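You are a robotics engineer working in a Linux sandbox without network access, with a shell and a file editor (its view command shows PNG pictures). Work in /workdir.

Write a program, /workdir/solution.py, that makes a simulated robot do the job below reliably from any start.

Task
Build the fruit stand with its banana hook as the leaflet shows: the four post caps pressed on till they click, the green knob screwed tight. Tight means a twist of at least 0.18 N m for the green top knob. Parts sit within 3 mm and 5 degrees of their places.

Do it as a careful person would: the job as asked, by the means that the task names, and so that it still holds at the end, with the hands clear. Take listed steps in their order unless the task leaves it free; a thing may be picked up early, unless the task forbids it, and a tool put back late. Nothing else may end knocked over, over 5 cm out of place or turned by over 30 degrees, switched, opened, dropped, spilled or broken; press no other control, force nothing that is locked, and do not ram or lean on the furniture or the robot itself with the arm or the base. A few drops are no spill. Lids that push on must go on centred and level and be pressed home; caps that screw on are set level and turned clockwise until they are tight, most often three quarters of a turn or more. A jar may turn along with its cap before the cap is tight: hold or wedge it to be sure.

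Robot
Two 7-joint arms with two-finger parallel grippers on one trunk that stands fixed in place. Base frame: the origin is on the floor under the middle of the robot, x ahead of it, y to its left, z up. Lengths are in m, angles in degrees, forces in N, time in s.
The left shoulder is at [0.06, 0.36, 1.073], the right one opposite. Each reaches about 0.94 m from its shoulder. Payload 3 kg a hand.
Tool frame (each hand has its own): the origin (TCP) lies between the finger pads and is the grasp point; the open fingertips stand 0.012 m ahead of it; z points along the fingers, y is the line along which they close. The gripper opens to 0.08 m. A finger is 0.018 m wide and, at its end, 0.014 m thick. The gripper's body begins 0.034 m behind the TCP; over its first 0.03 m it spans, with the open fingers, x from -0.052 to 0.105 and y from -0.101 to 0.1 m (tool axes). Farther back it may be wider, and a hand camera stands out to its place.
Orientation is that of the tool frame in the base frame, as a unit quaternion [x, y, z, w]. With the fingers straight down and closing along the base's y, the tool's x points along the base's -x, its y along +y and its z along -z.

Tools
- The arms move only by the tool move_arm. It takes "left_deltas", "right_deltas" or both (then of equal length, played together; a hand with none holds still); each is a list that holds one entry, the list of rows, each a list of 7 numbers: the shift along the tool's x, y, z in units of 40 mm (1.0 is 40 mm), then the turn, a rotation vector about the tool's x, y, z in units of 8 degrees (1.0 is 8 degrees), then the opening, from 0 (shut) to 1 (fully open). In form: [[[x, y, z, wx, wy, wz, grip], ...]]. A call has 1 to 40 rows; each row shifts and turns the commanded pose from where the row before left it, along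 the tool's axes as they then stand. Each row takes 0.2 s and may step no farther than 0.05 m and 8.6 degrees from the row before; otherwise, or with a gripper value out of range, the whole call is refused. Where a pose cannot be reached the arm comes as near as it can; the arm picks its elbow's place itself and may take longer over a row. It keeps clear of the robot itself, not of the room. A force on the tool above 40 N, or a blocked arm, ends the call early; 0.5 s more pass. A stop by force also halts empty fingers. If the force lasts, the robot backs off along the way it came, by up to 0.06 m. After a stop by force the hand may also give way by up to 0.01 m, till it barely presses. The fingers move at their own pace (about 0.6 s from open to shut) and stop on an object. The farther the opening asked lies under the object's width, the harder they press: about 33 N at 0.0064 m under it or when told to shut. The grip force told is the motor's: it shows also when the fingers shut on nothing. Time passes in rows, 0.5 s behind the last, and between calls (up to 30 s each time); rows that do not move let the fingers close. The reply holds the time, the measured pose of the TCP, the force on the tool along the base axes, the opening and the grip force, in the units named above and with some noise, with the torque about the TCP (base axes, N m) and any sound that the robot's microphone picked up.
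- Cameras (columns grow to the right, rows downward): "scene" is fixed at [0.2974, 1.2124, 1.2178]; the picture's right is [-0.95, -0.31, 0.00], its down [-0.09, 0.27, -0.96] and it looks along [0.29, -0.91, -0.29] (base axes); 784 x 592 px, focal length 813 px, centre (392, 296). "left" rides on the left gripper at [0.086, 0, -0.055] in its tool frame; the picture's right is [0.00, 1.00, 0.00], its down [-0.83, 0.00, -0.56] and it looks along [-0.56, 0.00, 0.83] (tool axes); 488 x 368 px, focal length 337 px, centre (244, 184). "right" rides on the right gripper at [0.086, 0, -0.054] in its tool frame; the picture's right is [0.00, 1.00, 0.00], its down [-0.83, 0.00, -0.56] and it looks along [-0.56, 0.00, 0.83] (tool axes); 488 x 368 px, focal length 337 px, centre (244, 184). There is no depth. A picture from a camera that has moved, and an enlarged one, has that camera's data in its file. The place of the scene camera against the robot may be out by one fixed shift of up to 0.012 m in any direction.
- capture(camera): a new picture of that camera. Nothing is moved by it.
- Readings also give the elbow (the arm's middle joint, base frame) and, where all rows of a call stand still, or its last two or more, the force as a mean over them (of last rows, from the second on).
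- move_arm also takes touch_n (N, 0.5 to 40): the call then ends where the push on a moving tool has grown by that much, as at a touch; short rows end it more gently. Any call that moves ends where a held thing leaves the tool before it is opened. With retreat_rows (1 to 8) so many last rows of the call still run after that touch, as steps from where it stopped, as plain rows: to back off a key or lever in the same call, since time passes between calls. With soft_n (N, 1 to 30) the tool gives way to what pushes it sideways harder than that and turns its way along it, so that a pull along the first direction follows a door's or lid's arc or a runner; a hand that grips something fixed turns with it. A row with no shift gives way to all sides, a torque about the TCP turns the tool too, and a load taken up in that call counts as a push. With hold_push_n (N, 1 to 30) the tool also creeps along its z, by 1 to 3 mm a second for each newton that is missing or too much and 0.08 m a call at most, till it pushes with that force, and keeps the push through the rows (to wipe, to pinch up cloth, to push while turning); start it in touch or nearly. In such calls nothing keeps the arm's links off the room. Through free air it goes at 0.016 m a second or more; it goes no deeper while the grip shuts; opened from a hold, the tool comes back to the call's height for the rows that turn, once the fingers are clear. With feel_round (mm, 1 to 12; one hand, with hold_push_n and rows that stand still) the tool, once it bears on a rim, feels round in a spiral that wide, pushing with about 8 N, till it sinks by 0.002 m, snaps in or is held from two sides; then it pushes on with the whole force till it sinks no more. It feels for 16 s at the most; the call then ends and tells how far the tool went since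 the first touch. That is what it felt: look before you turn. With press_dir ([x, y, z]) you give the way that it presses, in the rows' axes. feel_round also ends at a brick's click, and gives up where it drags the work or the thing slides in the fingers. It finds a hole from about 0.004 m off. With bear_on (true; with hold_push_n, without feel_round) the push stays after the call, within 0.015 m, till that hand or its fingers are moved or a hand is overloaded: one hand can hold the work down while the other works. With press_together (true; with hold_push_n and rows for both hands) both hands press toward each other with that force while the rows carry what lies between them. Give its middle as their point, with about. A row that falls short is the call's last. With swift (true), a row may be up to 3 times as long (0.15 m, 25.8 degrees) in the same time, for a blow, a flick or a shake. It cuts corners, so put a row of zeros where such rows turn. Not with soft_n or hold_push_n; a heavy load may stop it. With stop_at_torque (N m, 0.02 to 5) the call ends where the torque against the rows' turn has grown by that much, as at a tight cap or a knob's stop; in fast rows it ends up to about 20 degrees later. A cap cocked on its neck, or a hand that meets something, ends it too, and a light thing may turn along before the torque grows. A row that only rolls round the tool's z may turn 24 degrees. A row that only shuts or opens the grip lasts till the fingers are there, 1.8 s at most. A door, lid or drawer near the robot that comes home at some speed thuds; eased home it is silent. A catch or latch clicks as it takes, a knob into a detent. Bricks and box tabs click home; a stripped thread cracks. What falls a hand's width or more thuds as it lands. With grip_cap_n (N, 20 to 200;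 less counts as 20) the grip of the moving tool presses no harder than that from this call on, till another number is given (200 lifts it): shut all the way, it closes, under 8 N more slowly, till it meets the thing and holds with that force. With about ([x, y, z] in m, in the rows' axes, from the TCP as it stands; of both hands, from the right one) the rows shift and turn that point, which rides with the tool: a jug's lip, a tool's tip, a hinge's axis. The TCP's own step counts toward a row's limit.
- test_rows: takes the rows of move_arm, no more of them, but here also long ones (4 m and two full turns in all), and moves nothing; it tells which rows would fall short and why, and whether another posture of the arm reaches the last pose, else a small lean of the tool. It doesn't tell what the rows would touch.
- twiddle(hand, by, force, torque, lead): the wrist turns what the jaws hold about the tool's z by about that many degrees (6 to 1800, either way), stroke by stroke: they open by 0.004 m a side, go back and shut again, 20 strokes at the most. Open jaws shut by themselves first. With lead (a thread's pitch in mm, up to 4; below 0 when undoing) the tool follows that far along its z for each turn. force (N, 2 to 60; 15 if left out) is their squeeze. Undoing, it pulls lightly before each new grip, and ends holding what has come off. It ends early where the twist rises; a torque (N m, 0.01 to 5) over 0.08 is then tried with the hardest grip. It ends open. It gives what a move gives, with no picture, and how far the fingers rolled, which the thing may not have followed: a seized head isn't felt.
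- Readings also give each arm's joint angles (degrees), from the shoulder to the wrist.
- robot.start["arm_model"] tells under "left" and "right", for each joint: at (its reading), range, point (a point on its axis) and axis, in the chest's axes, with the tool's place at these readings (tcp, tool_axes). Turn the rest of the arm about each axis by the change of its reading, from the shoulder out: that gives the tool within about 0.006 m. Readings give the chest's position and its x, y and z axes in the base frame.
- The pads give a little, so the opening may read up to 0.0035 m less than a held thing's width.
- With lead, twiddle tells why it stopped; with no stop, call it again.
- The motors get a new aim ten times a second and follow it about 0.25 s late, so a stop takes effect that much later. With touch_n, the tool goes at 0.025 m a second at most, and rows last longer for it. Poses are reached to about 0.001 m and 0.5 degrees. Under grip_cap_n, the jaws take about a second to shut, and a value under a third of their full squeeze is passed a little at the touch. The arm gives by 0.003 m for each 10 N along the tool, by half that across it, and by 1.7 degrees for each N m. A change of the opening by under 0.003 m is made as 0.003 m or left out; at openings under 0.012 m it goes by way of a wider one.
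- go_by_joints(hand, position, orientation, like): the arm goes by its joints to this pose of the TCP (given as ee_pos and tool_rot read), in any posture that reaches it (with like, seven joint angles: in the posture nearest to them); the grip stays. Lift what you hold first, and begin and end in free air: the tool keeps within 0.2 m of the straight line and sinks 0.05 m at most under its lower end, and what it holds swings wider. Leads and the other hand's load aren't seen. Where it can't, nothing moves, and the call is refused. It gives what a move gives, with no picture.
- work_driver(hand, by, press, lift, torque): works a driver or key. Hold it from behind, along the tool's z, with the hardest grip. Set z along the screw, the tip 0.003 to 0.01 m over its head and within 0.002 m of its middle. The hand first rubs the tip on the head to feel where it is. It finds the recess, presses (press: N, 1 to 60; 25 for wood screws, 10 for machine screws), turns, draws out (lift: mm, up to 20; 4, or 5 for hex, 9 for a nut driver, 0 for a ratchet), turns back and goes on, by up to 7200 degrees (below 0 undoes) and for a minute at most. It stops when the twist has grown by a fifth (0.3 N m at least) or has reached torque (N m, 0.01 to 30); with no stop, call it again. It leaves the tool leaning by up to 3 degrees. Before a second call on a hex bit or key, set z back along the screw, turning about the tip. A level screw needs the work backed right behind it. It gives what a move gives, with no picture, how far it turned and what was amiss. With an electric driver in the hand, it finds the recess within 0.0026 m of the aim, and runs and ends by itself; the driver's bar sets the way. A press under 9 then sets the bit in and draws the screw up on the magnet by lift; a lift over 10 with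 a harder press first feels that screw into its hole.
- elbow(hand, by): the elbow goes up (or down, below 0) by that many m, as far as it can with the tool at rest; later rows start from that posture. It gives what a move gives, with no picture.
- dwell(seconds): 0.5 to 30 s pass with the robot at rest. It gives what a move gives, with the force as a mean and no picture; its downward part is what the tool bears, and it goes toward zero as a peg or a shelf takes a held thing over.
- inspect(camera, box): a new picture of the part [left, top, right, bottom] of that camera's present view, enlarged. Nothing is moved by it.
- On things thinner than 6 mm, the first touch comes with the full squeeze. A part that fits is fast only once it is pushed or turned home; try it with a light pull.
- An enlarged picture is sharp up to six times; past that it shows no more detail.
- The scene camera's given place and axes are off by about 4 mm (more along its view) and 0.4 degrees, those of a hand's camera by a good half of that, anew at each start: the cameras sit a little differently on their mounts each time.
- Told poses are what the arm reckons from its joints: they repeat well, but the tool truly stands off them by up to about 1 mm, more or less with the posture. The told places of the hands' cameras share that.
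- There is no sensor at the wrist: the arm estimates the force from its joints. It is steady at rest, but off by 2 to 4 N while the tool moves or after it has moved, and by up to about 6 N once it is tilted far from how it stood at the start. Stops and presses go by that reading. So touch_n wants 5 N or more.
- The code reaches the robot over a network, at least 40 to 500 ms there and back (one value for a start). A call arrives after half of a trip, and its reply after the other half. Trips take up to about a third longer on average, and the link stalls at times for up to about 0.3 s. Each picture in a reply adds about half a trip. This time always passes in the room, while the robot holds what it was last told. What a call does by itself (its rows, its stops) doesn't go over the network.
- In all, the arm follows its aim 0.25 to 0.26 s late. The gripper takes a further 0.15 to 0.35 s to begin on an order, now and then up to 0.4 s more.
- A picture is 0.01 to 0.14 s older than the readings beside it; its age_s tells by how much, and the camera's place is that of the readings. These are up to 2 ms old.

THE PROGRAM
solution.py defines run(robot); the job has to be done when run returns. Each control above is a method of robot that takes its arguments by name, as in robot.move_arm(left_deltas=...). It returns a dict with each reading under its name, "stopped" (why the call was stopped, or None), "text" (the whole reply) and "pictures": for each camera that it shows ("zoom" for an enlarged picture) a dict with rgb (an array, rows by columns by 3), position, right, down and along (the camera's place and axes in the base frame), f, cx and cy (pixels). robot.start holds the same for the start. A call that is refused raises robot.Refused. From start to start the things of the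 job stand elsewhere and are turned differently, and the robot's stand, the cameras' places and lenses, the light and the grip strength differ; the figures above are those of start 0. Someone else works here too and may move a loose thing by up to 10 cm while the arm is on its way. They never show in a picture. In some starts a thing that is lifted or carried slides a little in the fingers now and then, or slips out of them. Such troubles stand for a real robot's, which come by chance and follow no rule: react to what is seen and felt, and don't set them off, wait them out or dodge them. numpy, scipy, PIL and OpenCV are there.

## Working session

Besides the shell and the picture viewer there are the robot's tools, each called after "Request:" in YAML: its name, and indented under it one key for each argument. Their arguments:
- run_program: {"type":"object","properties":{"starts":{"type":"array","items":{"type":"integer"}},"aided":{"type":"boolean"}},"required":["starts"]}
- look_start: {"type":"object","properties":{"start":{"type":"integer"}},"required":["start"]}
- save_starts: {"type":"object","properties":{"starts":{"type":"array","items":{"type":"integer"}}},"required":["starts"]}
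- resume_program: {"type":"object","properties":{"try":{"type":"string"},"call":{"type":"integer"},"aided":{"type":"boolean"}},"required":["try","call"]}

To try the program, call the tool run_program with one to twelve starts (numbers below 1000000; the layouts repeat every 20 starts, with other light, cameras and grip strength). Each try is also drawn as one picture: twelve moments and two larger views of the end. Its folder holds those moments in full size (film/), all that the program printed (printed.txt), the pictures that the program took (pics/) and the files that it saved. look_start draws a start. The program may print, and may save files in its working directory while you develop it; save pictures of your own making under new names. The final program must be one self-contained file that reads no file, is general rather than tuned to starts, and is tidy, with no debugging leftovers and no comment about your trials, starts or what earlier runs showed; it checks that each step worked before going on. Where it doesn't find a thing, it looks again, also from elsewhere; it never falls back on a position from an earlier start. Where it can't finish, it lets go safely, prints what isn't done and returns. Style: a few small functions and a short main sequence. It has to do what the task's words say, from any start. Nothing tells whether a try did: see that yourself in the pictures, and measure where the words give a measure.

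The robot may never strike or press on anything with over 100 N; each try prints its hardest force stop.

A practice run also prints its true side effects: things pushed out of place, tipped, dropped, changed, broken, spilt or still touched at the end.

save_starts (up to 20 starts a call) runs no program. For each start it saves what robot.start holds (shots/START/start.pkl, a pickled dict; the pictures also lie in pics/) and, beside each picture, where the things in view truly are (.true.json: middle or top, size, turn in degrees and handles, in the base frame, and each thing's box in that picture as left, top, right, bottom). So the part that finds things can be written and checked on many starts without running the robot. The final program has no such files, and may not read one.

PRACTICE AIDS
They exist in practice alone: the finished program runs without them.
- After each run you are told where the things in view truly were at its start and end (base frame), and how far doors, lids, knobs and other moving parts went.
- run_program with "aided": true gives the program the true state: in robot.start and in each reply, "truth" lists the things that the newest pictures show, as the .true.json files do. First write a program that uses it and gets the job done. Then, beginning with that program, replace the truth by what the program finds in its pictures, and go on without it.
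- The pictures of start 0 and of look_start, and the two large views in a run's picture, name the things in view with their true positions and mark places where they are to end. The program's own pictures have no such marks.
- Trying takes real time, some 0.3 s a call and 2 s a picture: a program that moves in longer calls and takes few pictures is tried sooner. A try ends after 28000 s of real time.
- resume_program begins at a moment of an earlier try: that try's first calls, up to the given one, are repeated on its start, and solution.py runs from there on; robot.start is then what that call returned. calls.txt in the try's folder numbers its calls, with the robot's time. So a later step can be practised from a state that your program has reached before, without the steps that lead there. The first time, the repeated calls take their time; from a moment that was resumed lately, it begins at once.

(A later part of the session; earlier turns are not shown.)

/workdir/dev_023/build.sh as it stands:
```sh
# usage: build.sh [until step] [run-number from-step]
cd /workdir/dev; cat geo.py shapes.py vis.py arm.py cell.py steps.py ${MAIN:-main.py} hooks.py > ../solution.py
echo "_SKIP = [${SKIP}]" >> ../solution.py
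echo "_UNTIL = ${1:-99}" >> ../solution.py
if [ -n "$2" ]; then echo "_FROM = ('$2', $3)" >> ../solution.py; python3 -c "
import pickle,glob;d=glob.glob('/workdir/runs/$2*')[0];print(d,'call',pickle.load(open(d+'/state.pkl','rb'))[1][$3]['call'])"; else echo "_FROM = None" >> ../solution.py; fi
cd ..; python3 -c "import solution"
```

```bash
cd /workdir; ls dev; wc -l dev/*.py; cat dev/build.sh
```

```text
arm.py
build.sh
cell.py
ed.py
ev.sh
fake.py
geo.py
hooks.py
lib.py
m0.py
main.py
mont.py
ov.py
refit.py
search.py
shapes.py
slips.py
steps.py
t.sh
t1.py
t2.py
t3.py
t4.py
t5.py
t6.py
t7.py
t8.py
t9.py
tr.sh
tri.py
util.py
vis.py
   134 dev/arm.py
   193 dev/cell.py
    10 dev/ed.py
    61 dev/fake.py
   185 dev/geo.py
    95 dev/hooks.py
    32 dev/lib.py
    18 dev/m0.py
    42 dev/main.py
     9 dev/mont.py
     7 dev/ov.py
    18 dev/refit.py
   154 dev/search.py
    92 dev/shapes.py
    13 dev/slips.py
   529 dev/steps.py
     8 dev/t1.py
    12 dev/t2.py
    28 dev/t3.py
    13 dev/t4.py
    11 dev/t5.py
    19 dev/t6.py
    19 dev/t7.py
    16 dev/t8.py
    32 dev/t9.py
    29 dev/tri.py
    96 dev/util.py
   233 dev/vis.py
  2108 total
# usage: build.sh [until step] [run-number from-step]
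cd /workdir/dev; cat geo.py shapes.py vis.py search.py arm.py cell.py steps.py ${MAIN:-main.py} hooks.py > ../solution.py
echo "_SKIP = [${SKIP}]" >> ../solution.py
echo "_UNTIL = ${1:-99}" >> ../solution.py
if [ -n "$2" ]; then echo "_FROM = ('$2', $3)" >> ../solution.py; python3 -c "
import pickle,glob;d=glob.glob('/workdir/runs/$2*')[0];print(d,'call',pickle.load(open(d+'/state.pkl','rb'))[1][$3]['call'])"; else echo "_FROM = None" >> ../solution.py; fi
cd ..; python3 -c "import solution"
```

```bash
cd /workdir/dev; cat geo.py shapes.py
```

```text
import copy
import functools
import itertools
from dataclasses import dataclass
from typing import Callable, NamedTuple

import cv2
import numpy as np
from scipy.spatial.transform import Rotation


# ---------------------------------------------------------------- geometry (mm, degrees)

def pose(at=(0, 0, 0), yaw=0.0, turn=(0, 0, 0)):
    """A 4x4 pose: the rotation vector `turn`, then `yaw` about z, then the shift `at`."""
    T = np.eye(4)
    T[:3, :3] = (Rotation.from_rotvec([0, 0, yaw], degrees=True) * Rotation.from_rotvec(turn, degrees=True)).as_matrix()
    T[:3, 3] = at
    return T


def up(height):
    return pose((0, 0, height))


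def lean(angle):
    return pose(turn=(0, angle, 0))


inv = np.linalg.inv
norm = np.linalg.norm


def apply(T, points):
    return np.asarray(points, float) @ T[:3, :3].T + T[:3, 3]


def unit(v):
    return v / np.maximum(norm(v, axis=-1, keepdims=True), 1e-9)


def rotvec(T):
    return Rotation.from_matrix(T[:3, :3]).as_rotvec(degrees=True)


def yaw_of(T):
    return np.degrees(np.arctan2(T[1, 0] - T[0, 1], T[0, 0] + T[1, 1]))


def level(T):
    return pose(T[:3, 3], yaw_of(T))


def box(x, y, z):
    """A box from three ranges; a single number stands for a width around zero."""
    return np.array([sorted(r) if np.ndim(r) else (-r / 2, r / 2) for r in (x, y, z)], float).T


def corners_of(block):
    return np.array(list(itertools.product(*block.T)))


def carve(block, *holes):
    """The boxes that remain of a block when the holes are cut out of it."""
    blocks = [block]
    for hole in holes:
        kept = []
        for b in blocks:
            if np.any(b[0] >= hole[1]) or np.any(b[1] <= hole[0]):
                kept.append(b)
                continue
            b = b.copy()
            for axis, side in itertools.product((2, 0, 1), (0, 1)):
                if b[0, axis] < hole[side, axis] < b[1, axis]:
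                    kept.append(b.copy())
                    kept[-1][1 - side, axis] = b[side, axis] = hole[side, axis]
        blocks = kept
    return blocks


def gap(boxes, points):
    """Signed distance of each point from the nearest box."""
    d = np.maximum(boxes[:, 0] - points[:, None], points[:, None] - boxes[:, 1])
    return (norm(np.maximum(d, 0), axis=2) + np.minimum(d.max(2), 0)).min(1)


def hidden(boxes, eye, points):
    """Which points lie behind one of the boxes, seen from the eye."""
    ray = (eye - points)[:, None] + 1e-9
    a, b = (boxes[:, 0] - points[:, None]) / ray, (boxes[:, 1] - points[:, None]) / ray
    enter, leave = np.minimum(a, b).max(2), np.maximum(a, b).min(2)
    return ((leave > np.maximum(enter, 0)) & (leave < 1)).any(1)


class Shape:
    """A solid of boxes and convex turned bodies (x, y, [(radius, z), ...]), with its edges sampled."""

    def __init__(self, boxes=(), turned=(), bevel=0.0, step=4.0):
        self.bevel = bevel
        self.blocks = np.reshape(boxes, (-1, 2, 3))
        ring = np.exp(2j * np.pi * np.arange(48) / 48)
        self.turned, cores = [], []
        for x, y, profile in turned:
            self.turned.append(np.array([(x + r * c.real, y + r * c.imag, z) for r, z in profile for c in ring]))
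            for ((r0, z0), (r1, z1)), c in itertools.product(zip(profile, profile[1:]), ring[2:12:4]):
                if z1 - z0 > 2:
                    cores.append(box(2 * c.real * min(r0, r1), 2 * c.imag * min(r0, r1), (z0, z1)) + (x, y, 0))
        self.boxes = np.reshape([*self.blocks, *cores], (-1, 2, 3))
        self.edges = self.sample_edges(step) if len(self.blocks) else np.zeros((0, 4, 3))
        self.points = np.vstack([self.edges[:, 0], self.boxes.mean(1), *(body[::4] for body in self.turned)])
        self.bounds = np.array([self.points.min(0), self.points.max(0)])
        self.corners = corners_of(self.bounds)

    def filling(self):
        """Points all through the solid."""
        grids = [itertools.product(*(np.linspace(*span, 2 + int(np.ptp(span) / 7)) for span in b.T)) for b in self.blocks]
        return np.vstack([self.points, *itertools.chain(*grids)])

    def sample_edges(self, step):
        """Per sample: point, tangent and the normals of the two faces that meet there."""
        found = {}
        for b, axis, i, j in itertools.product(self.blocks, range(3), (0, 1), (0, 1)):
            t, u, v = np.roll(np.eye(3), -axis, 0)
            length = b[1, axis] - b[0, axis]
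            n = max(round(length / step), min(2, round(length / 2)))
            along = b[0, axis] + (np.arange(n) + 0.5) * length / max(n, 1)
            points = along[:, None] * t + b[i] * u + b[j] * v
            quadrants = [(su * u, sv * v) for su in (-1, 1) for sv in (-1, 1)]
            solid = np.array([gap(self.blocks, points + 0.05 * (p + q)) < 0 for p, q in quadrants]).T
            for point, s in zip(points, solid):
                if s.sum() == 1:
                    p, q = quadrants[s.argmax()]
                    found[tuple((point / 1.5).round())] = point, t, -p, -q
        return np.array(list(found.values()))

    def outline(self, eye):
        """Edge points as seen from the eye, their tangents and the way out of the solid at each."""
        p, t, a, b = self.edges.transpose(1, 0, 2)
        ray = unit(eye - p)
        front_a, front_b = (a * ray).sum(1) > 0, (b * ray).sum(1) > 0
        rim = front_a != front_b
        side = unit(np.cross(t, ray))
        side *= np.sign((side * (a + b)).sum(1))[:, None]
        out = np.where(rim[:, None], side, unit(a + b))
        seen = (front_a | front_b) & (abs((t * ray).sum(1)) < 0.97)
        rows = [v[seen] for v in (p + self.bevel * (out - a - b), t, out)]
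        for body in self.turned:
            middle = body.mean(0)
            axes = np.linalg.svd((middle - eye)[None])[2]
            local = (body - eye) @ axes.T
            hull = body[cv2.convexHull((1e3 * local[:, 1:] / local[:, :1]).astype(np.float32), returnPoints=False)[:, 0]]
            chord = np.roll(hull, -1, 0) - hull
            flat = norm(chord @ axes[1:].T, axis=1)
            run = np.concatenate([[0], np.cumsum(flat)])
            at = np.linspace(0, run[-1], max(30, int(run[-1] / 2)), endpoint=False)
            k = np.searchsorted(run, at, "right") - 1
            q = hull[k] + chord[k] * ((at - run[k]) / flat[k])[:, None]
            side = unit(np.cross(chord[k], eye - q))
            side *= np.sign((side * (q - middle)).sum(1))[:, None]
            rows = [np.concatenate(v) for v in zip(rows, (q, unit(chord[k]), side))]
        return rows


class Thing:
    """A shape at a pose; `kind` is set for the parts of the kit."""

    def __init__(self, shape, T, kind=None):
        self.shape, self.T, self.kind = shape, T, kind

    @property
    def middle(self):
        return apply(self.T, self.kind.body.mean(0))


def clearance(solid, things, enough=30.0):
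    """The least distance between a solid and the things, counted up to `enough`."""
    least = enough
    for thing in things:
        for a, b in ((solid, thing), (thing, solid)):
            points = apply(inv(a.T) @ b.T, b.shape.points)
            near = points[np.all((points > a.shape.bounds[0] - least) & (points < a.shape.bounds[1] + least), 1)]
            if len(near):
                least = min(least, gap(a.shape.boxes, near).min())
    return least


# ---------------------------------------------------------------- the kit
# Each part's frame lies under its middle, with x along its length. The base's lies under the crate's middle.

TABLE, TABLE_EDGE, MAT, PLATE, POST_TOP = 740.0, 545.0, 748.0, 20.0, 89.0
POSTS = [(85.3 * sx, 112.4 * sy) for sx in (1, -1) for sy in (1, -1)]
SOCKET_X, SOCKET_TOP = 127.0, 55.7
GROOVE_Y = (60.3, -60.3)
NOTCH_X = (54.0, 18.0, -18.0, -54.0)


def base_shape():
    boxes = carve(box((-102, 148), 260.3, (0, PLATE)), *(box(142, 15.4, (14, 30)) + (0, y, 0) for y in GROOVE_Y))
    boxes += carve(box(40.5, 48, (PLATE, SOCKET_TOP)) + (SOCKET_X, 0, 0), box(23, 23, (0, 99)) + (SOCKET_X, 0, 0))
    for x, y in POSTS:
        slots = box(9.4, -np.sign(y) * np.array([6, 20]), (0, 99)), box(-np.sign(x) * np.array([6, 20]), 9.4, (0, 99))
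        boxes += [b + (x, y, 0) for b in carve(box(26, 26, (PLATE, POST_TOP)), *slots)]
    return Shape(boxes, [(x, y, [(4, POST_TOP), (4, 95), (3, 97)]) for x, y in POSTS], step=6.0)


@functools.cache
def hand_shape(opening):
    """The gripper in its tool frame: fingers, palm, camera and wrist."""
    fingers = [box(20, side * (opening / 2 + np.array(y)), z) for side in (1, -1)
               for y, z in (((0, 14), (-11, 12)), ((7, 21), (-20, -11)), ((13, 27), (-34, -20)))]
    body = [box(42, 202, (-60, -34)), box(62, 204, (-110, -60)), box((-52, -30), 34, (-98, -56)),
            box((30, 80), 12, (-100, -60)), box((72, 105), 28, (-75, -38)), box(92, (-100, 92), (-150, -110)),
            box(100, 100, (-260, -150))]
    return Shape(fingers + body, step=9.0)


@dataclass(frozen=True, eq=False)
class Kind:
    """One kind of part: how it looks, how it is held and how it goes in."""
    name: str
    count: int
    shape: Shape
    colour: str
    body: np.ndarray         # the box round what can be gripped
    band: tuple              # heights between which it shows whole where it is laid out
    turns: tuple = (0, 180)  # turns about z that leave it the same
    width: float = 0         # between the fingers
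    grip_z: tuple = (0,)     # heights of the TCP over its foot, best first
    grip_x: tuple = (0,)     # places along it for the TCP, best first
    leans: tuple = (0, 8, -8, 15, -15)
    play: tuple = (0,) * 6   # how far it can shift and turn in its seat

    @property
    def axial(self):
        """Whether it is shaped round its upright axis; the other parts are bars along x."""
        return len(self.turns) > 2

    def sides(self):
        """For each side that may face up: a frame in the part's middle with z out of it, and the size in that frame."""
        turns = [pose(yaw=spin) @ lean(angle) if self.axial else pose(turn=(angle, 0, 0)) @ pose(yaw=spin)
                 for angle in QUARTERS for spin in (QUARTERS if self.turns == QUARTERS else (0, 180))]
        return [(pose(self.body.mean(0)) @ G, abs(np.ptp(self.body, axis=0) @ G[:3, :3])) for G in turns]


QUARTERS = (0, 90, 180, 270)
ROUND = tuple(range(0, 360, 30))
BASE = Kind("base", 1, base_shape(), "light", box((-102, 148), 260, (0, PLATE)), (15, 20), (0,))
BEARER = Kind("bearer", 2, Shape(carve(box(140, 14, (0, 21)), *(box(19.5, 20, (14, 30)) + (x, 0, 0) for x in NOTCH_X))),
              "dark", box(140, 14, (0, 21)), (0, 14), width=14, grip_z=(20,), grip_x=(0, 36, -36),
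              play=(0.5, 0.3, 0, 0, 0, 0.2))
SLAT = Kind("slat", 4, Shape([box(208, 18, (0, 14))], bevel=1.0),
            "light", box(208, 18, (0, 14)), (0, 14), width=18, grip_z=(14.5,), grip_x=(34, -34, 0, 15, -15),
            play=(0.7, 0.5, 0, 0, 0, 0.3))
END_BOARD = Kind("end board", 2, Shape(carve(box(155, 8, (0, 68)), box(62, 20, (36, 55))), bevel=1.0),
                 "light", box(155, 8, (0, 68)), (26, 68), width=8, grip_z=(60,), grip_x=(0, 15, -15, 30, -30),
                 play=(0.7, 0.3, 0, 0.5, 0, 0.2))
LONG_BOARD = Kind("long board", 4, Shape([box(209, 8, (0, 34))], bevel=1.0),
                  "dark", box(209, 8, (0, 34)), (12, 34), width=8, grip_z=(25, 30, 35), grip_x=(37, -37, 0, 15, -15),
                  play=(0.7, 0.3, 0, 0.5, 0, 0.2))
CAP = Kind("cap", 4, Shape(turned=[(0, 0, [(16, 0), (16, 13.1), (12, 18.2), (7, 20.3), (0, 21)])]),
           "dark", box(32, 32, (0, 21)), (0, 13), ROUND, width=32, grip_z=(14,), play=(0.2, 0.2, 0.2, 0, 0, 0))
MAST = Kind("mast", 1, Shape([box(22, 22, (0, 220)), box(13, 13, (220, 239.5))],
                             [(0, 0, [(2.9, 239.5), (2.9, 250), (2, 251)])], bevel=1.0),
            "light", box(22, 22, (0, 220)), (45, 130), QUARTERS, width=13, grip_z=(234,))
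HOOK = [box((101, 109), 3.6, (11, 14.6)), box((116, 128), 3.6, (3, 6.6)), box((134, 138), 4, (11, 25))]
HOOK_ARM = Kind("hook arm", 1, Shape(carve(box((-16, 100), 26, (0, 20)), box(14, 14, (-1, 30))) + HOOK),
                "light", box((-16, 100), 26, (0, 20)), (0, 20), (0,), width=26, grip_z=(15,), grip_x=(35, 50),
                play=(0.3, 0.3, 0.3, 0.5, 1.5, 1.5))
KNOB = Kind("knob", 1, Shape(turned=[(0, 0, [(12, 0), (12, 13)]),
                                     (0, 0, [(12, 13), (16, 16.3), (16, 22.8), (14.6, 25.4), (13.3, 26.7), (0, 27)])]),
            "green", box(32, 32, (0, 27)), (16, 24), ROUND, width=32, grip_z=(20,), leans=(0,))
PARTS = (KNOB, CAP, MAST, HOOK_ARM, BEARER, SLAT, END_BOARD, LONG_BOARD)
RACKS = {LONG_BOARD: Shape([box(12, (4.5 * side, 19 * side), (0, 11)) + (x, 0, 0) for x in (69.5, -69.5) for side in (1, -1)]),
         END_BOARD: Shape([box(12, (4.5 * side, 20 * side), (0, 24)) + (x, 0, 0) for x in (55.5, -55.5) for side in (1, -1)]),
         MAST: Shape(carve(box(39, 39, (0, 35)), box(23, 23, (0, 99))))}
```

```bash
cd /workdir/dev; cat vis.py search.py
```

```text
# ---------------------------------------------------------------- seeing

def camera_pose(picture):
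    T = pose(1000 * np.asarray(picture["position"]))
    T[:3, :3] = Rotation.from_matrix(np.transpose([picture[k] for k in ("right", "down", "along")])).as_matrix()
    return T


def chroma(rgb):
    log = np.log(cv2.GaussianBlur(np.asarray(rgb, np.float32), (0, 0), 1.0) + 4)
    return log[..., :2] - log[..., 1:], log.mean(2)


def white_of(picture):
    """The tint of the table top, which serves as white."""
    tint, light = chroma(picture["rgb"])
    pale = tint[..., 1] < 0.3
    return np.median(tint[pale & (light >= np.percentile(light[pale], 85))], 0)


class View:
    """A picture with its camera's pose; `blockers` are the robot's hands as they stood."""

    def __init__(self, picture, T, white, blockers):
        self.image = cv2.GaussianBlur(np.asarray(picture["rgb"], np.float32), (0, 0), 0.7)
        self.f, self.centre = picture["f"], np.array([picture["cx"], picture["cy"]]) - 0.5
        self.T, self.white, self.blockers = T, white, blockers

    @property
    def eye(self):
        return self.T[:3, 3]

    def colours(self):
        red, yellow = np.moveaxis(chroma(self.image)[0] - self.white, 2, 0)
        wood = (red > 0.05) & (red + yellow > 0.3)
        return {"light": wood & (yellow > 1.45 * red), "dark": wood & (yellow <= 1.45 * red),
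                "green": (red < -0.2) & (yellow > 0.2), "mat": (red < -0.1) & (yellow < 0.15)}

    def project(self, points):
        local = apply(inv(self.T), points)
        return self.centre + self.f * local[..., :2] / np.maximum(local[..., 2:], 1)

    def shows(self, points, things=()):
        """Which points lie in the picture with neither a hand nor one of the things before them."""
        uv = self.project(points)
        shown = np.all((uv > 3) & (uv < np.array(self.image.shape[1::-1]) - 4), 1)
        for thing in (*things, *self.blockers):
            back = inv(thing.T)
            eye, local = apply(back, self.eye), apply(back, points)
            test = np.flatnonzero(shown)
            if gap(thing.shape.bounds[None], eye[None])[0] > 0:
                test = test[hidden(thing.shape.bounds[None], eye, local[test])]
            shown[test] = ~hidden(thing.shape.boxes, eye, local[test])
        return shown

    def edges(self, thing, others):
        """Points and tangents of the thing's edges that show in this view."""
        p, t, out = thing.shape.outline(apply(inv(thing.T), self.eye))
        p, t, out = apply(thing.T, p), t @ thing.T[:3, :3].T, out @ thing.T[:3, :3].T
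        shown = self.shows(p + (0.2 + thing.shape.bevel / 2) * out + 1.5 * unit(self.eye - p), {thing, *others})
        return p[shown], t[shown]

    def measure(self, p, t, reach):
        """For each model edge: its normal, the offsets and strengths of picture edges near it, and mm a pixel."""
        uv = self.project(p)
        along = unit(self.project(p + 0.1 * t) - uv)
        across = along[:, ::-1] * (1, -1)
        normal = unit(np.cross(t, self.eye - p))
        rate = ((self.project(p + 0.1 * normal) - uv) * across).sum(1) / 0.1
        span = int(np.clip(reach * np.median(abs(rate)), 3, 50)) + 2
        steps = np.arange(-span, span + 1)
        profile = 0
        for k in (-3, -1.5, 0, 1.5, 3):
            grid = (uv[:, None] + k * along[:, None] + steps[:, None] * across[:, None]).astype(np.float32)
            profile = profile + cv2.remap(self.image, grid, None, cv2.INTER_CUBIC, borderMode=cv2.BORDER_REPLICATE) / 5
        change = (profile[:, 2:] - profile[:, :-2]) / 2
        grey = change.mean(2, keepdims=True)
        slope = np.sqrt(grey[..., 0] ** 2 + 4 * ((change - grey) ** 2).mean(2))
        before, here, after = slope[:, :-2], slope[:, 1:-1], slope[:, 2:]
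        peak = (here > before) & (here >= after)
        offset = steps[2:-2] + peak * 0.5 * (after - before) / np.maximum(2 * here - before - after, 1e-6)
        strength = peak * here ** 2 / (here ** 2 + (0.025 * (25 + profile[:, 2:-2].mean(2))) ** 2)
        best = np.argsort(-strength, 1)[:, :5]
        offset, strength = np.take_along_axis(offset, best, 1), np.take_along_axis(strength, best, 1)
        return normal, offset / rate[:, None], strength, 1 / abs(rate)


def freedom(members, shift, turn, frame=None):
    """An unknown rigid motion of some things or views, with its spread along and about the axes of a frame.

    Without a frame, each member moves in its own."""
    sigma = np.maximum(np.hstack([np.broadcast_to(shift, 3), np.broadcast_to(turn, 3)]), 1e-3)
    return {m: m.T if frame is None else frame for m in members}, sigma


class Match(NamedTuple):
    thing: Thing
    share: float = 0.0   # of its edges that match, in the direction of edges that matches least
    gain: float = 0.0    # edge points that match, less those that do not


def fit(views, things, freedoms, others=(), reach=4.0):
    """Move things and views within their freedoms till the things' edges lie on those in the pictures."""
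    home = {m: m.T for frames, _ in freedoms for m in frames}
    sigma = np.hstack([s for _, s in freedoms])
    x = np.zeros(len(sigma))
    for widths in (reach * np.array([0.6, 0.45, 0.3, 0.2]), reach * np.array([0.15, 0.1, 0, 0])):
        rows = []
        for view, (index, thing) in itertools.product(views, enumerate(things)):
            p, t = view.edges(thing, [*things, *others])
            if not len(p):
                continue
            normal, offset, strength, pixel = view.measure(p, t, max(2.5 * widths[0], 1.5))
            J = np.zeros((len(p), len(freedoms), 6))
            for k, (frames, _) in enumerate(freedoms):
                for member, sign in ((thing, 1), (view, -1)):
                    if member in frames:
                        n = normal @ frames[member][:3, :3]
                        J[:, k] += sign * np.hstack([n, np.radians(np.cross(apply(inv(frames[member]), p), n))])
            J = J.reshape(len(p), -1)
            group = 3 * index + abs(t @ thing.T[:3, :3]).argmax(1) * (len(thing.shape.blocks) > 0)
            rows.append((J, offset + (J @ x)[:, None], strength, pixel, group))
        if not rows:
            return [Match(thing) for thing in things]
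        J, offset, strength, pixel, group = map(np.concatenate, zip(*rows))
        for width in np.repeat(widths, 3):
            tolerance = np.hypot(width, 0.15 + 0.5 * pixel)
            miss = offset - (J @ x)[:, None]
            weight = strength * np.exp(-0.5 * (miss / tolerance[:, None]) ** 2)
            total = weight.sum(1)
            trust = 0.25 / (total + 0.15) / tolerance ** 2
            H = (J.T * trust * total) @ J + np.diag(sigma ** -2)
            x = x + np.linalg.solve(H, J.T @ (trust * (weight * miss).sum(1)) - x / sigma ** 2)
        for member, T in home.items():
            for (frames, _), step in zip(freedoms, x.reshape(-1, 6)):
                if member in frames:
                    T = frames[member] @ pose(step[:3], turn=step[3:]) @ inv(frames[member]) @ T
            member.T = T
    seen = np.bincount(group, minlength=3 * len(things)).reshape(-1, 3)
    matched = np.bincount(group, weight.max(1) > 0.2, 3 * len(things)).reshape(-1, 3)
    overall = matched.sum(1) / (seen.sum(1) + 3)
    return list(map(Match, things, ((matched + 3 * overall[:, None]) / (seen + 3)).min(1), (2 * matched - seen).sum(1)))


CELL = 2.0
GRID = np.stack(np.meshgrid(np.arange(500, 980, CELL), np.arange(-560, 560, CELL)), -1)


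def occupancy(views, colour, heights, known):
    """A map of the bench: how surely the views show that colour at all these heights."""
    votes, count = 0, 0
    for view in views:
        filled, open_to_view = True, True
        for z in heights:
            points = np.dstack([GRID, np.full(GRID.shape[:2], z)])
            uv = view.project(points).astype(np.float32)
            filled = filled & (cv2.remap(view.colours[colour].astype(np.uint8), uv, None, cv2.INTER_NEAREST) > 0)
            coarse = points[2::4, 2::4]
            shown = view.shows(coarse.reshape(-1, 3), known).reshape(coarse.shape[:2])
            open_to_view = open_to_view & shown.repeat(4, 0).repeat(4, 1)
        votes, count = votes + (filled & open_to_view), count + open_to_view
    return (votes / (count + 0.2)).astype(np.float32) ** 2


def proposals(views, kind, floor, known):
    """Poses at which a patch of the kind's colour has the size of its footprint, best first."""
    footprint = np.ptp(kind.body, axis=0)[:2] - 4 * (kind.turns == ROUND)
    chart = occupancy(views, kind.colour, floor + np.linspace(kind.band[0] + 1, kind.band[1] - 1, 3), known)
    chart[GRID[..., 0] < TABLE_EDGE - 30] = 0
    length, width = np.round(footprint / CELL).astype(int) - 1 | 1
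    size, middle = int(np.hypot(*chart.shape)), (np.array(chart.shape[::-1]) - 1) / 2
    best, best_yaw = np.zeros_like(chart), np.zeros_like(chart)
    for yaw in range(0, 180 if kind.turns != ROUND else 1, 3):
        A = cv2.getRotationMatrix2D(tuple(middle), yaw, 1) + np.array([[0, 0, size / 2 - middle[0]], [0, 0, size / 2 - middle[1]]])
        turned = cv2.warpAffine(chart, A, (size, size))
        sides, ends = cv2.blur(turned, (length, 3)), cv2.blur(turned, (3, width))
        around = [np.roll(band, way * (extent // 2 + 4), axis)
                  for band, extent, axis in ((sides, width, 0), (ends, length, 1)) for way in (1, -1)]
        score = cv2.blur(turned, (length, width)) - 0.5 * np.max(around, 0) - 0.5 * np.mean(around, 0)
        score = cv2.warpAffine(score, A, chart.shape[::-1], flags=cv2.WARP_INVERSE_MAP | cv2.INTER_LINEAR)
        best_yaw[score > best] = yaw
        best = np.maximum(best, score)
    while best.max() > 0.1:
        cell = np.unravel_index(best.argmax(), best.shape)
        T = pose((*GRID[cell], floor), best_yaw[cell])
        local = (GRID - GRID[cell]) @ T[:2, :2]
        best[np.all(abs(local) < footprint / 2 + 8, 2)] = 0
        yield T @ pose(-kind.body.mean(0) * (1, 1, 0))


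def cells(points):
    """Row and column in the map of the bench for each point."""
    index = np.clip(np.round((points[..., :2] - GRID[0, 0]) / CELL).astype(int), 0, np.array(GRID.shape[1::-1]) - 1)
    return index[..., 1], index[..., 0]


def floor_map(views):
    """The height of the bare bench: the table with the mats on it."""
    mats = cv2.morphologyEx((occupancy(views, "mat", [MAT], []) > 0.2).astype(np.uint8), cv2.MORPH_CLOSE, np.ones((21, 21)))
    floor = np.full(mats.shape, TABLE, np.float32)
    for outline in cv2.findContours(mats, cv2.RETR_EXTERNAL, cv2.CHAIN_APPROX_SIMPLE)[0]:
        if cv2.contourArea(outline) > (100 / CELL) ** 2:
            cv2.fillConvexPoly(floor, cv2.convexHull(outline), MAT)
    return floor * (GRID[..., 0] > TABLE_EDGE)


def refit(views, kind, T, known, spread=1.5, tilt=0.0):
    """How a thing of this kind fits the views, near this pose; it may rise and tilt only if `tilt` is given."""
    thing, views = Thing(kind.shape, T, kind), [copy.copy(view) for view in views]
    spin = 0 if kind.turns == ROUND and abs(T[2, 2]) > 0.99 else 6
    for reach in (10,) * bool(tilt) + (6, 3):
        own = freedom([thing], (6, 6, tilt), (tilt, tilt, spin), pose(thing.middle))
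        match, = fit(views, [thing], [own, *(freedom([view], spread, 0.15) for view in views)], known, reach)
    return match


def find(views, kind, count, known, floor):
    """Up to `count` things of this kind that stand upright on the floor, clear of the known things."""
    found, middle = [], pose(kind.body.mean(0))
    turns = {BASE: QUARTERS, HOOK_ARM: (0, 180), MAST: (0, 30, 60)}.get(kind, (0,))
    for T in itertools.islice(proposals(views, kind, TABLE if kind is BASE else MAT, known), count + 3):
        T[2, 3] = floor[cells(T[:3, 3])]
        tries = (refit(views, kind, T @ middle @ pose(yaw=turn) @ inv(middle), known + found) for turn in turns)
        thing, share, _ = max(tries, key=lambda match: match.share)
        dbg('   find', kind.name, thing.T[:3, 3], yaw_of(thing.T).round(1), round(share, 2), round(clearance(thing, known + found), 1)) if share < 0.6 else 0
        if share > 0.5 and T[2, 3] >= TABLE and clearance(thing, known + found) > -2.5:
            found.append(thing)
        if len(found) == count:
            break
    return found


# ---------------------------------------------------------------- looking for a part that lies anyhow

WAYS = 12


def paint(canvas, points, value):
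    cv2.fillConvexPoly(canvas, cv2.convexHull(np.round(points).astype(np.int32)), float(value))


def blocks_of(things):
    return [apply(thing.T, corners_of(block)) for thing in things for block in thing.shape.boxes]


def relief(floor, things):
    """The height of the bench with these things on it."""
    chart = floor.copy()
    for corners in sorted(blocks_of(things), key=lambda points: points[:, 2].max()):
        paint(chart, np.transpose(cells(corners)[::-1]), corners[:, 2].max())
    return cv2.erode(chart, np.ones((3, 3)))


def way_of(view, p, t):
    """The pixels of these edge points, and which of the ways in the picture their tangents take."""
    uv = view.project(p)
    step = view.project(p + t) - uv
    return uv, np.round(np.arctan2(step[..., 1], step[..., 0]) * WAYS / np.pi).astype(int) % WAYS


def clues(view, colour, known):
    """Maps of what the known things do not explain in a view: the colour, and edges that run each way."""
    covered = np.zeros(view.image.shape[:2], np.float32)
    for corners in blocks_of([*known, *view.blockers]):
        if apply(inv(view.T), corners)[:, 2].min() > 40:
            paint(covered, view.project(corners), 1)
    tint = np.where(view.colours[colour], 1 - 0.4 * covered, 0.3 * covered).astype(np.float32)
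    gradient = [cv2.Sobel(view.image, -1, *order) / 8 / (25 + view.image.mean(2, keepdims=True)) for order in ((1, 0), (0, 1))]
    uv, way = way_of(view, *map(np.vstack, zip(*(view.edges(thing, known) for thing in known))))
    edges = []
    for k in range(WAYS):
        c, s = np.cos(k * np.pi / WAYS), np.sin(k * np.pi / WAYS)
        streak = cv2.line(np.zeros((9, 9), np.float32), *np.round(4 + 4 * np.array([(c, s), (-c, -s)])).astype(int), 1)
        across, along = (norm(cv2.filter2D(a * gradient[0] + b * gradient[1], -1, streak / streak.sum()), axis=2) for a, b in ((-s, c), (c, s)))
        slope = np.maximum(across - 2 * along, 0)
        explained = np.zeros_like(covered)
        explained[tuple(np.round(uv[(way - k + 1) % WAYS <= 2]).astype(int).T[::-1])] = 1
        explained = cv2.dilate(cv2.dilate(explained, streak.astype(np.uint8)), np.ones((5, 5)))
        edges.append(slope ** 2 / (slope ** 2 + 0.03 ** 2) * (1 - 0.8 * explained))
    return tint, edges


def sample(chart, uv, *layer):
    """The values of a map at these pixels, and which of them lie inside it."""
    u, v = np.moveaxis(np.round(uv).astype(int), -1, 0)
    inside = (u >= 0) & (v >= 0) & (u < chart.shape[-1]) & (v < chart.shape[-2])
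    return chart[(*layer, v * inside, u * inside)] * inside, inside


class Scorer:
    """Rates many poses of a part at once, each given by a rotation matrix and the place of the part's middle."""

    def __init__(self, views, kind, near, known, heights):
        rng = np.random.default_rng(0)
        self.views, self.near, self.heights = views, near, heights
        self.points = rng.permutation(kind.shape.filling)[:50] - kind.body.mean(0)
        self.edges = rng.permutation(kind.shape.edges)[:60] - np.outer((1, 0, 0, 0), kind.body.mean(0))
        self.tints, self.slopes = zip(*(clues(view, kind.colour, known) for view in views))

    def over_rest(self, R, middles):
        world = self.points @ R.transpose(0, 2, 1) + middles[:, None]
        return (world[..., 2] - self.heights[cells(world)]).min(1)

    def coloured(self, R, middles, scale):
        world = scale * self.points[:16] @ R.transpose(0, 2, 1) + middles[:, None]
        hits, count = sum(np.sum(sample(tint, view.project(world)), 2) for view, tint in zip(self.views, self.tints))
        return hits / (count + 4) * (middles[:, 2] > TABLE) * (middles[:, 0] < GRID[0, -1, 0])

    def colour(self, R, middles):
        """How much of it has the part's colour, less with distance; a round part has to stand out from what is by it."""
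        share = self.coloured(R, middles, 0.8) - (0 if len(self.edges) else 0.6 * self.coloured(R, middles, 1.8))
        return np.maximum(share, 0) / (1 + (norm((middles - self.near)[:, :2], axis=1) / 350) ** 2)

    def outline(self, R, middles, blur):
        p, t, a, b = self.edges.transpose(1, 0, 2)
        hits, count = 0, 20
        for view, slopes in zip(self.views, self.slopes):
            wide = np.array([cv2.GaussianBlur(cv2.dilate(slope, np.ones((blur, blur))), (0, 0), blur / 3) for slope in slopes])
            ray = (view.eye - middles)[:, None] @ R - p
            facing = ((ray * a).sum(2) > 0) | ((ray * b).sum(2) > 0)
            strength, inside = sample(wide, *way_of(view, p @ R.transpose(0, 2, 1) + middles[:, None], t @ R.transpose(0, 2, 1)))
            hits, count = hits + (strength * facing).sum(1), count + (inside & facing).sum(1)
        return hits / count


def candidates(scorer, kind, tries=200000):
    """Likely poses of a part that lies somewhere about this place: many are tried, and the best ones varied."""
    rng, size = np.random.default_rng(int(scorer.near[0])), np.ptp(kind.body, axis=0)
    angles = rng.normal(0, 18, (tries, 3)) * (rng.random((tries, 3)) < 0.4) + rng.uniform(0, 360, (tries, 1)) * (0, 0, 1)
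    R = Rotation.from_euler("xyz", angles, degrees=True).as_matrix() @ rng.choice([S[:3, :3].T for S, _ in kind.sides], tries)
    middles = scorer.near + rng.normal(0, 1, (tries, 3)) * np.exp(rng.uniform(1.5, 5.3, (tries, 1)))
    middles[:, 2] -= scorer.over_rest(R, middles)
    best = np.argsort(-scorer.colour(R, middles))[:12000]
    R, middles = R[best], middles[best]
    for blur in (9, 7, 5, 5, 3, 3):
        score = scorer.colour(R, middles) * (0.1 + scorer.outline(R, middles, blur))
        order = np.argsort(-score / (1 + (scorer.over_rest(R, middles) / 15) ** 2))
        patch = np.round(np.hstack([middles / 20, np.hstack([3 * abs(R[:, 2]), 2 * abs(R[:, 0])]) * (kind.turns != ROUND)]))
        best = order[np.sort(np.unique(patch[order], axis=0, return_index=True)[1])[:15 * blur]].repeat(60)
        change = rng.normal(0, blur / 2, (len(best), 6)) * (rng.random((len(best), 6)) < 0.5)
        change[::60] = 0
        middles = middles[best] + (R[best] @ (change[:, :3] * (0.7 + size / 100))[..., None])[..., 0]
        R = R[best] @ Rotation.from_rotvec(change[:, 3:] * 2 / (size.sum() - size)).as_matrix()
    return [np.block([[R[k], middles[k, :, None]], [0, 0, 0, 1]]) @ pose(-kind.body.mean(0)) for k in range(0, len(R), 60)[:10]]


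def headroom(thing, heights):
    """How far a thing stands over this map of heights."""
    points = apply(thing.T, thing.shape.filling if thing.kind else thing.shape.points)
    return (points[:, 2] - heights[cells(points)]).min()


def rested(thing, heights):
    """The thing let down onto this map of heights."""
    return Thing(thing.shape, up(-headroom(thing, heights)) @ thing.T, thing.kind)


def upper_side(thing):
    """The pose of the frame of the thing's side that faces up."""
    return max((thing.T @ S for S, _ in thing.kind.sides), key=lambda F: F[2, 2])


def search(views, kind, near, known, floor):
    """The best match for a part that lies anyhow, somewhere about this place."""
    views, heights = sorted(views, key=lambda view: norm(view.eye - near))[:4], relief(floor, known)
    scorer = Scorer(views, kind, near, known, heights)

    def merit(match):
        thing = match.thing
        likely = 1 + 0.03 * thing.T[2, 2] + 0.1 * (upper_side(thing)[2, 2] > 0.99999)
        colour, = scorer.colour(thing.T[None, :3, :3], thing.middle[None])
        return (max(match.gain, 0) + match.share) * colour * likely / (1 + (headroom(thing, heights) / 12) ** 2)

    rough = max((refit(views, kind, T, known, 0.5, 4) for T in candidates(scorer, kind)), key=merit)
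    side = upper_side(rough.thing)
    sides = [level(side) @ pose(yaw=yaw) for yaw in ROUND[:6]] if kind.turns == ROUND else [level(side)]
    flat = [rested(Thing(kind.shape, F @ inv(S), kind), heights).T for F in sides for S, _ in kind.sides]
    tilted = [side @ inv(S) for S, _ in kind.sides] + flat * (kind is KNOB)
    tries = [refit(views, kind, T, known, 0.5, tilt) for poses, tilt in ((flat, 0), (tilted, 4)) for T in poses]
    for m in sorted([rough, *tries], key=merit)[:-4:-1]: dbg('  cand', round(merit(m)), round(m.gain), round(m.share, 2), m.thing.middle, m.thing.T[:3, 0], m.thing.T[:3, 2], round(headroom(m.thing, heights), 1))
    best = max([rough, *tries], key=merit)
    if kind.turns == ROUND:
        best.thing.T = best.thing.T @ pose(yaw=np.degrees(np.arctan2(best.thing.T[2, 1], best.thing.T[2, 0])))
    return best
```

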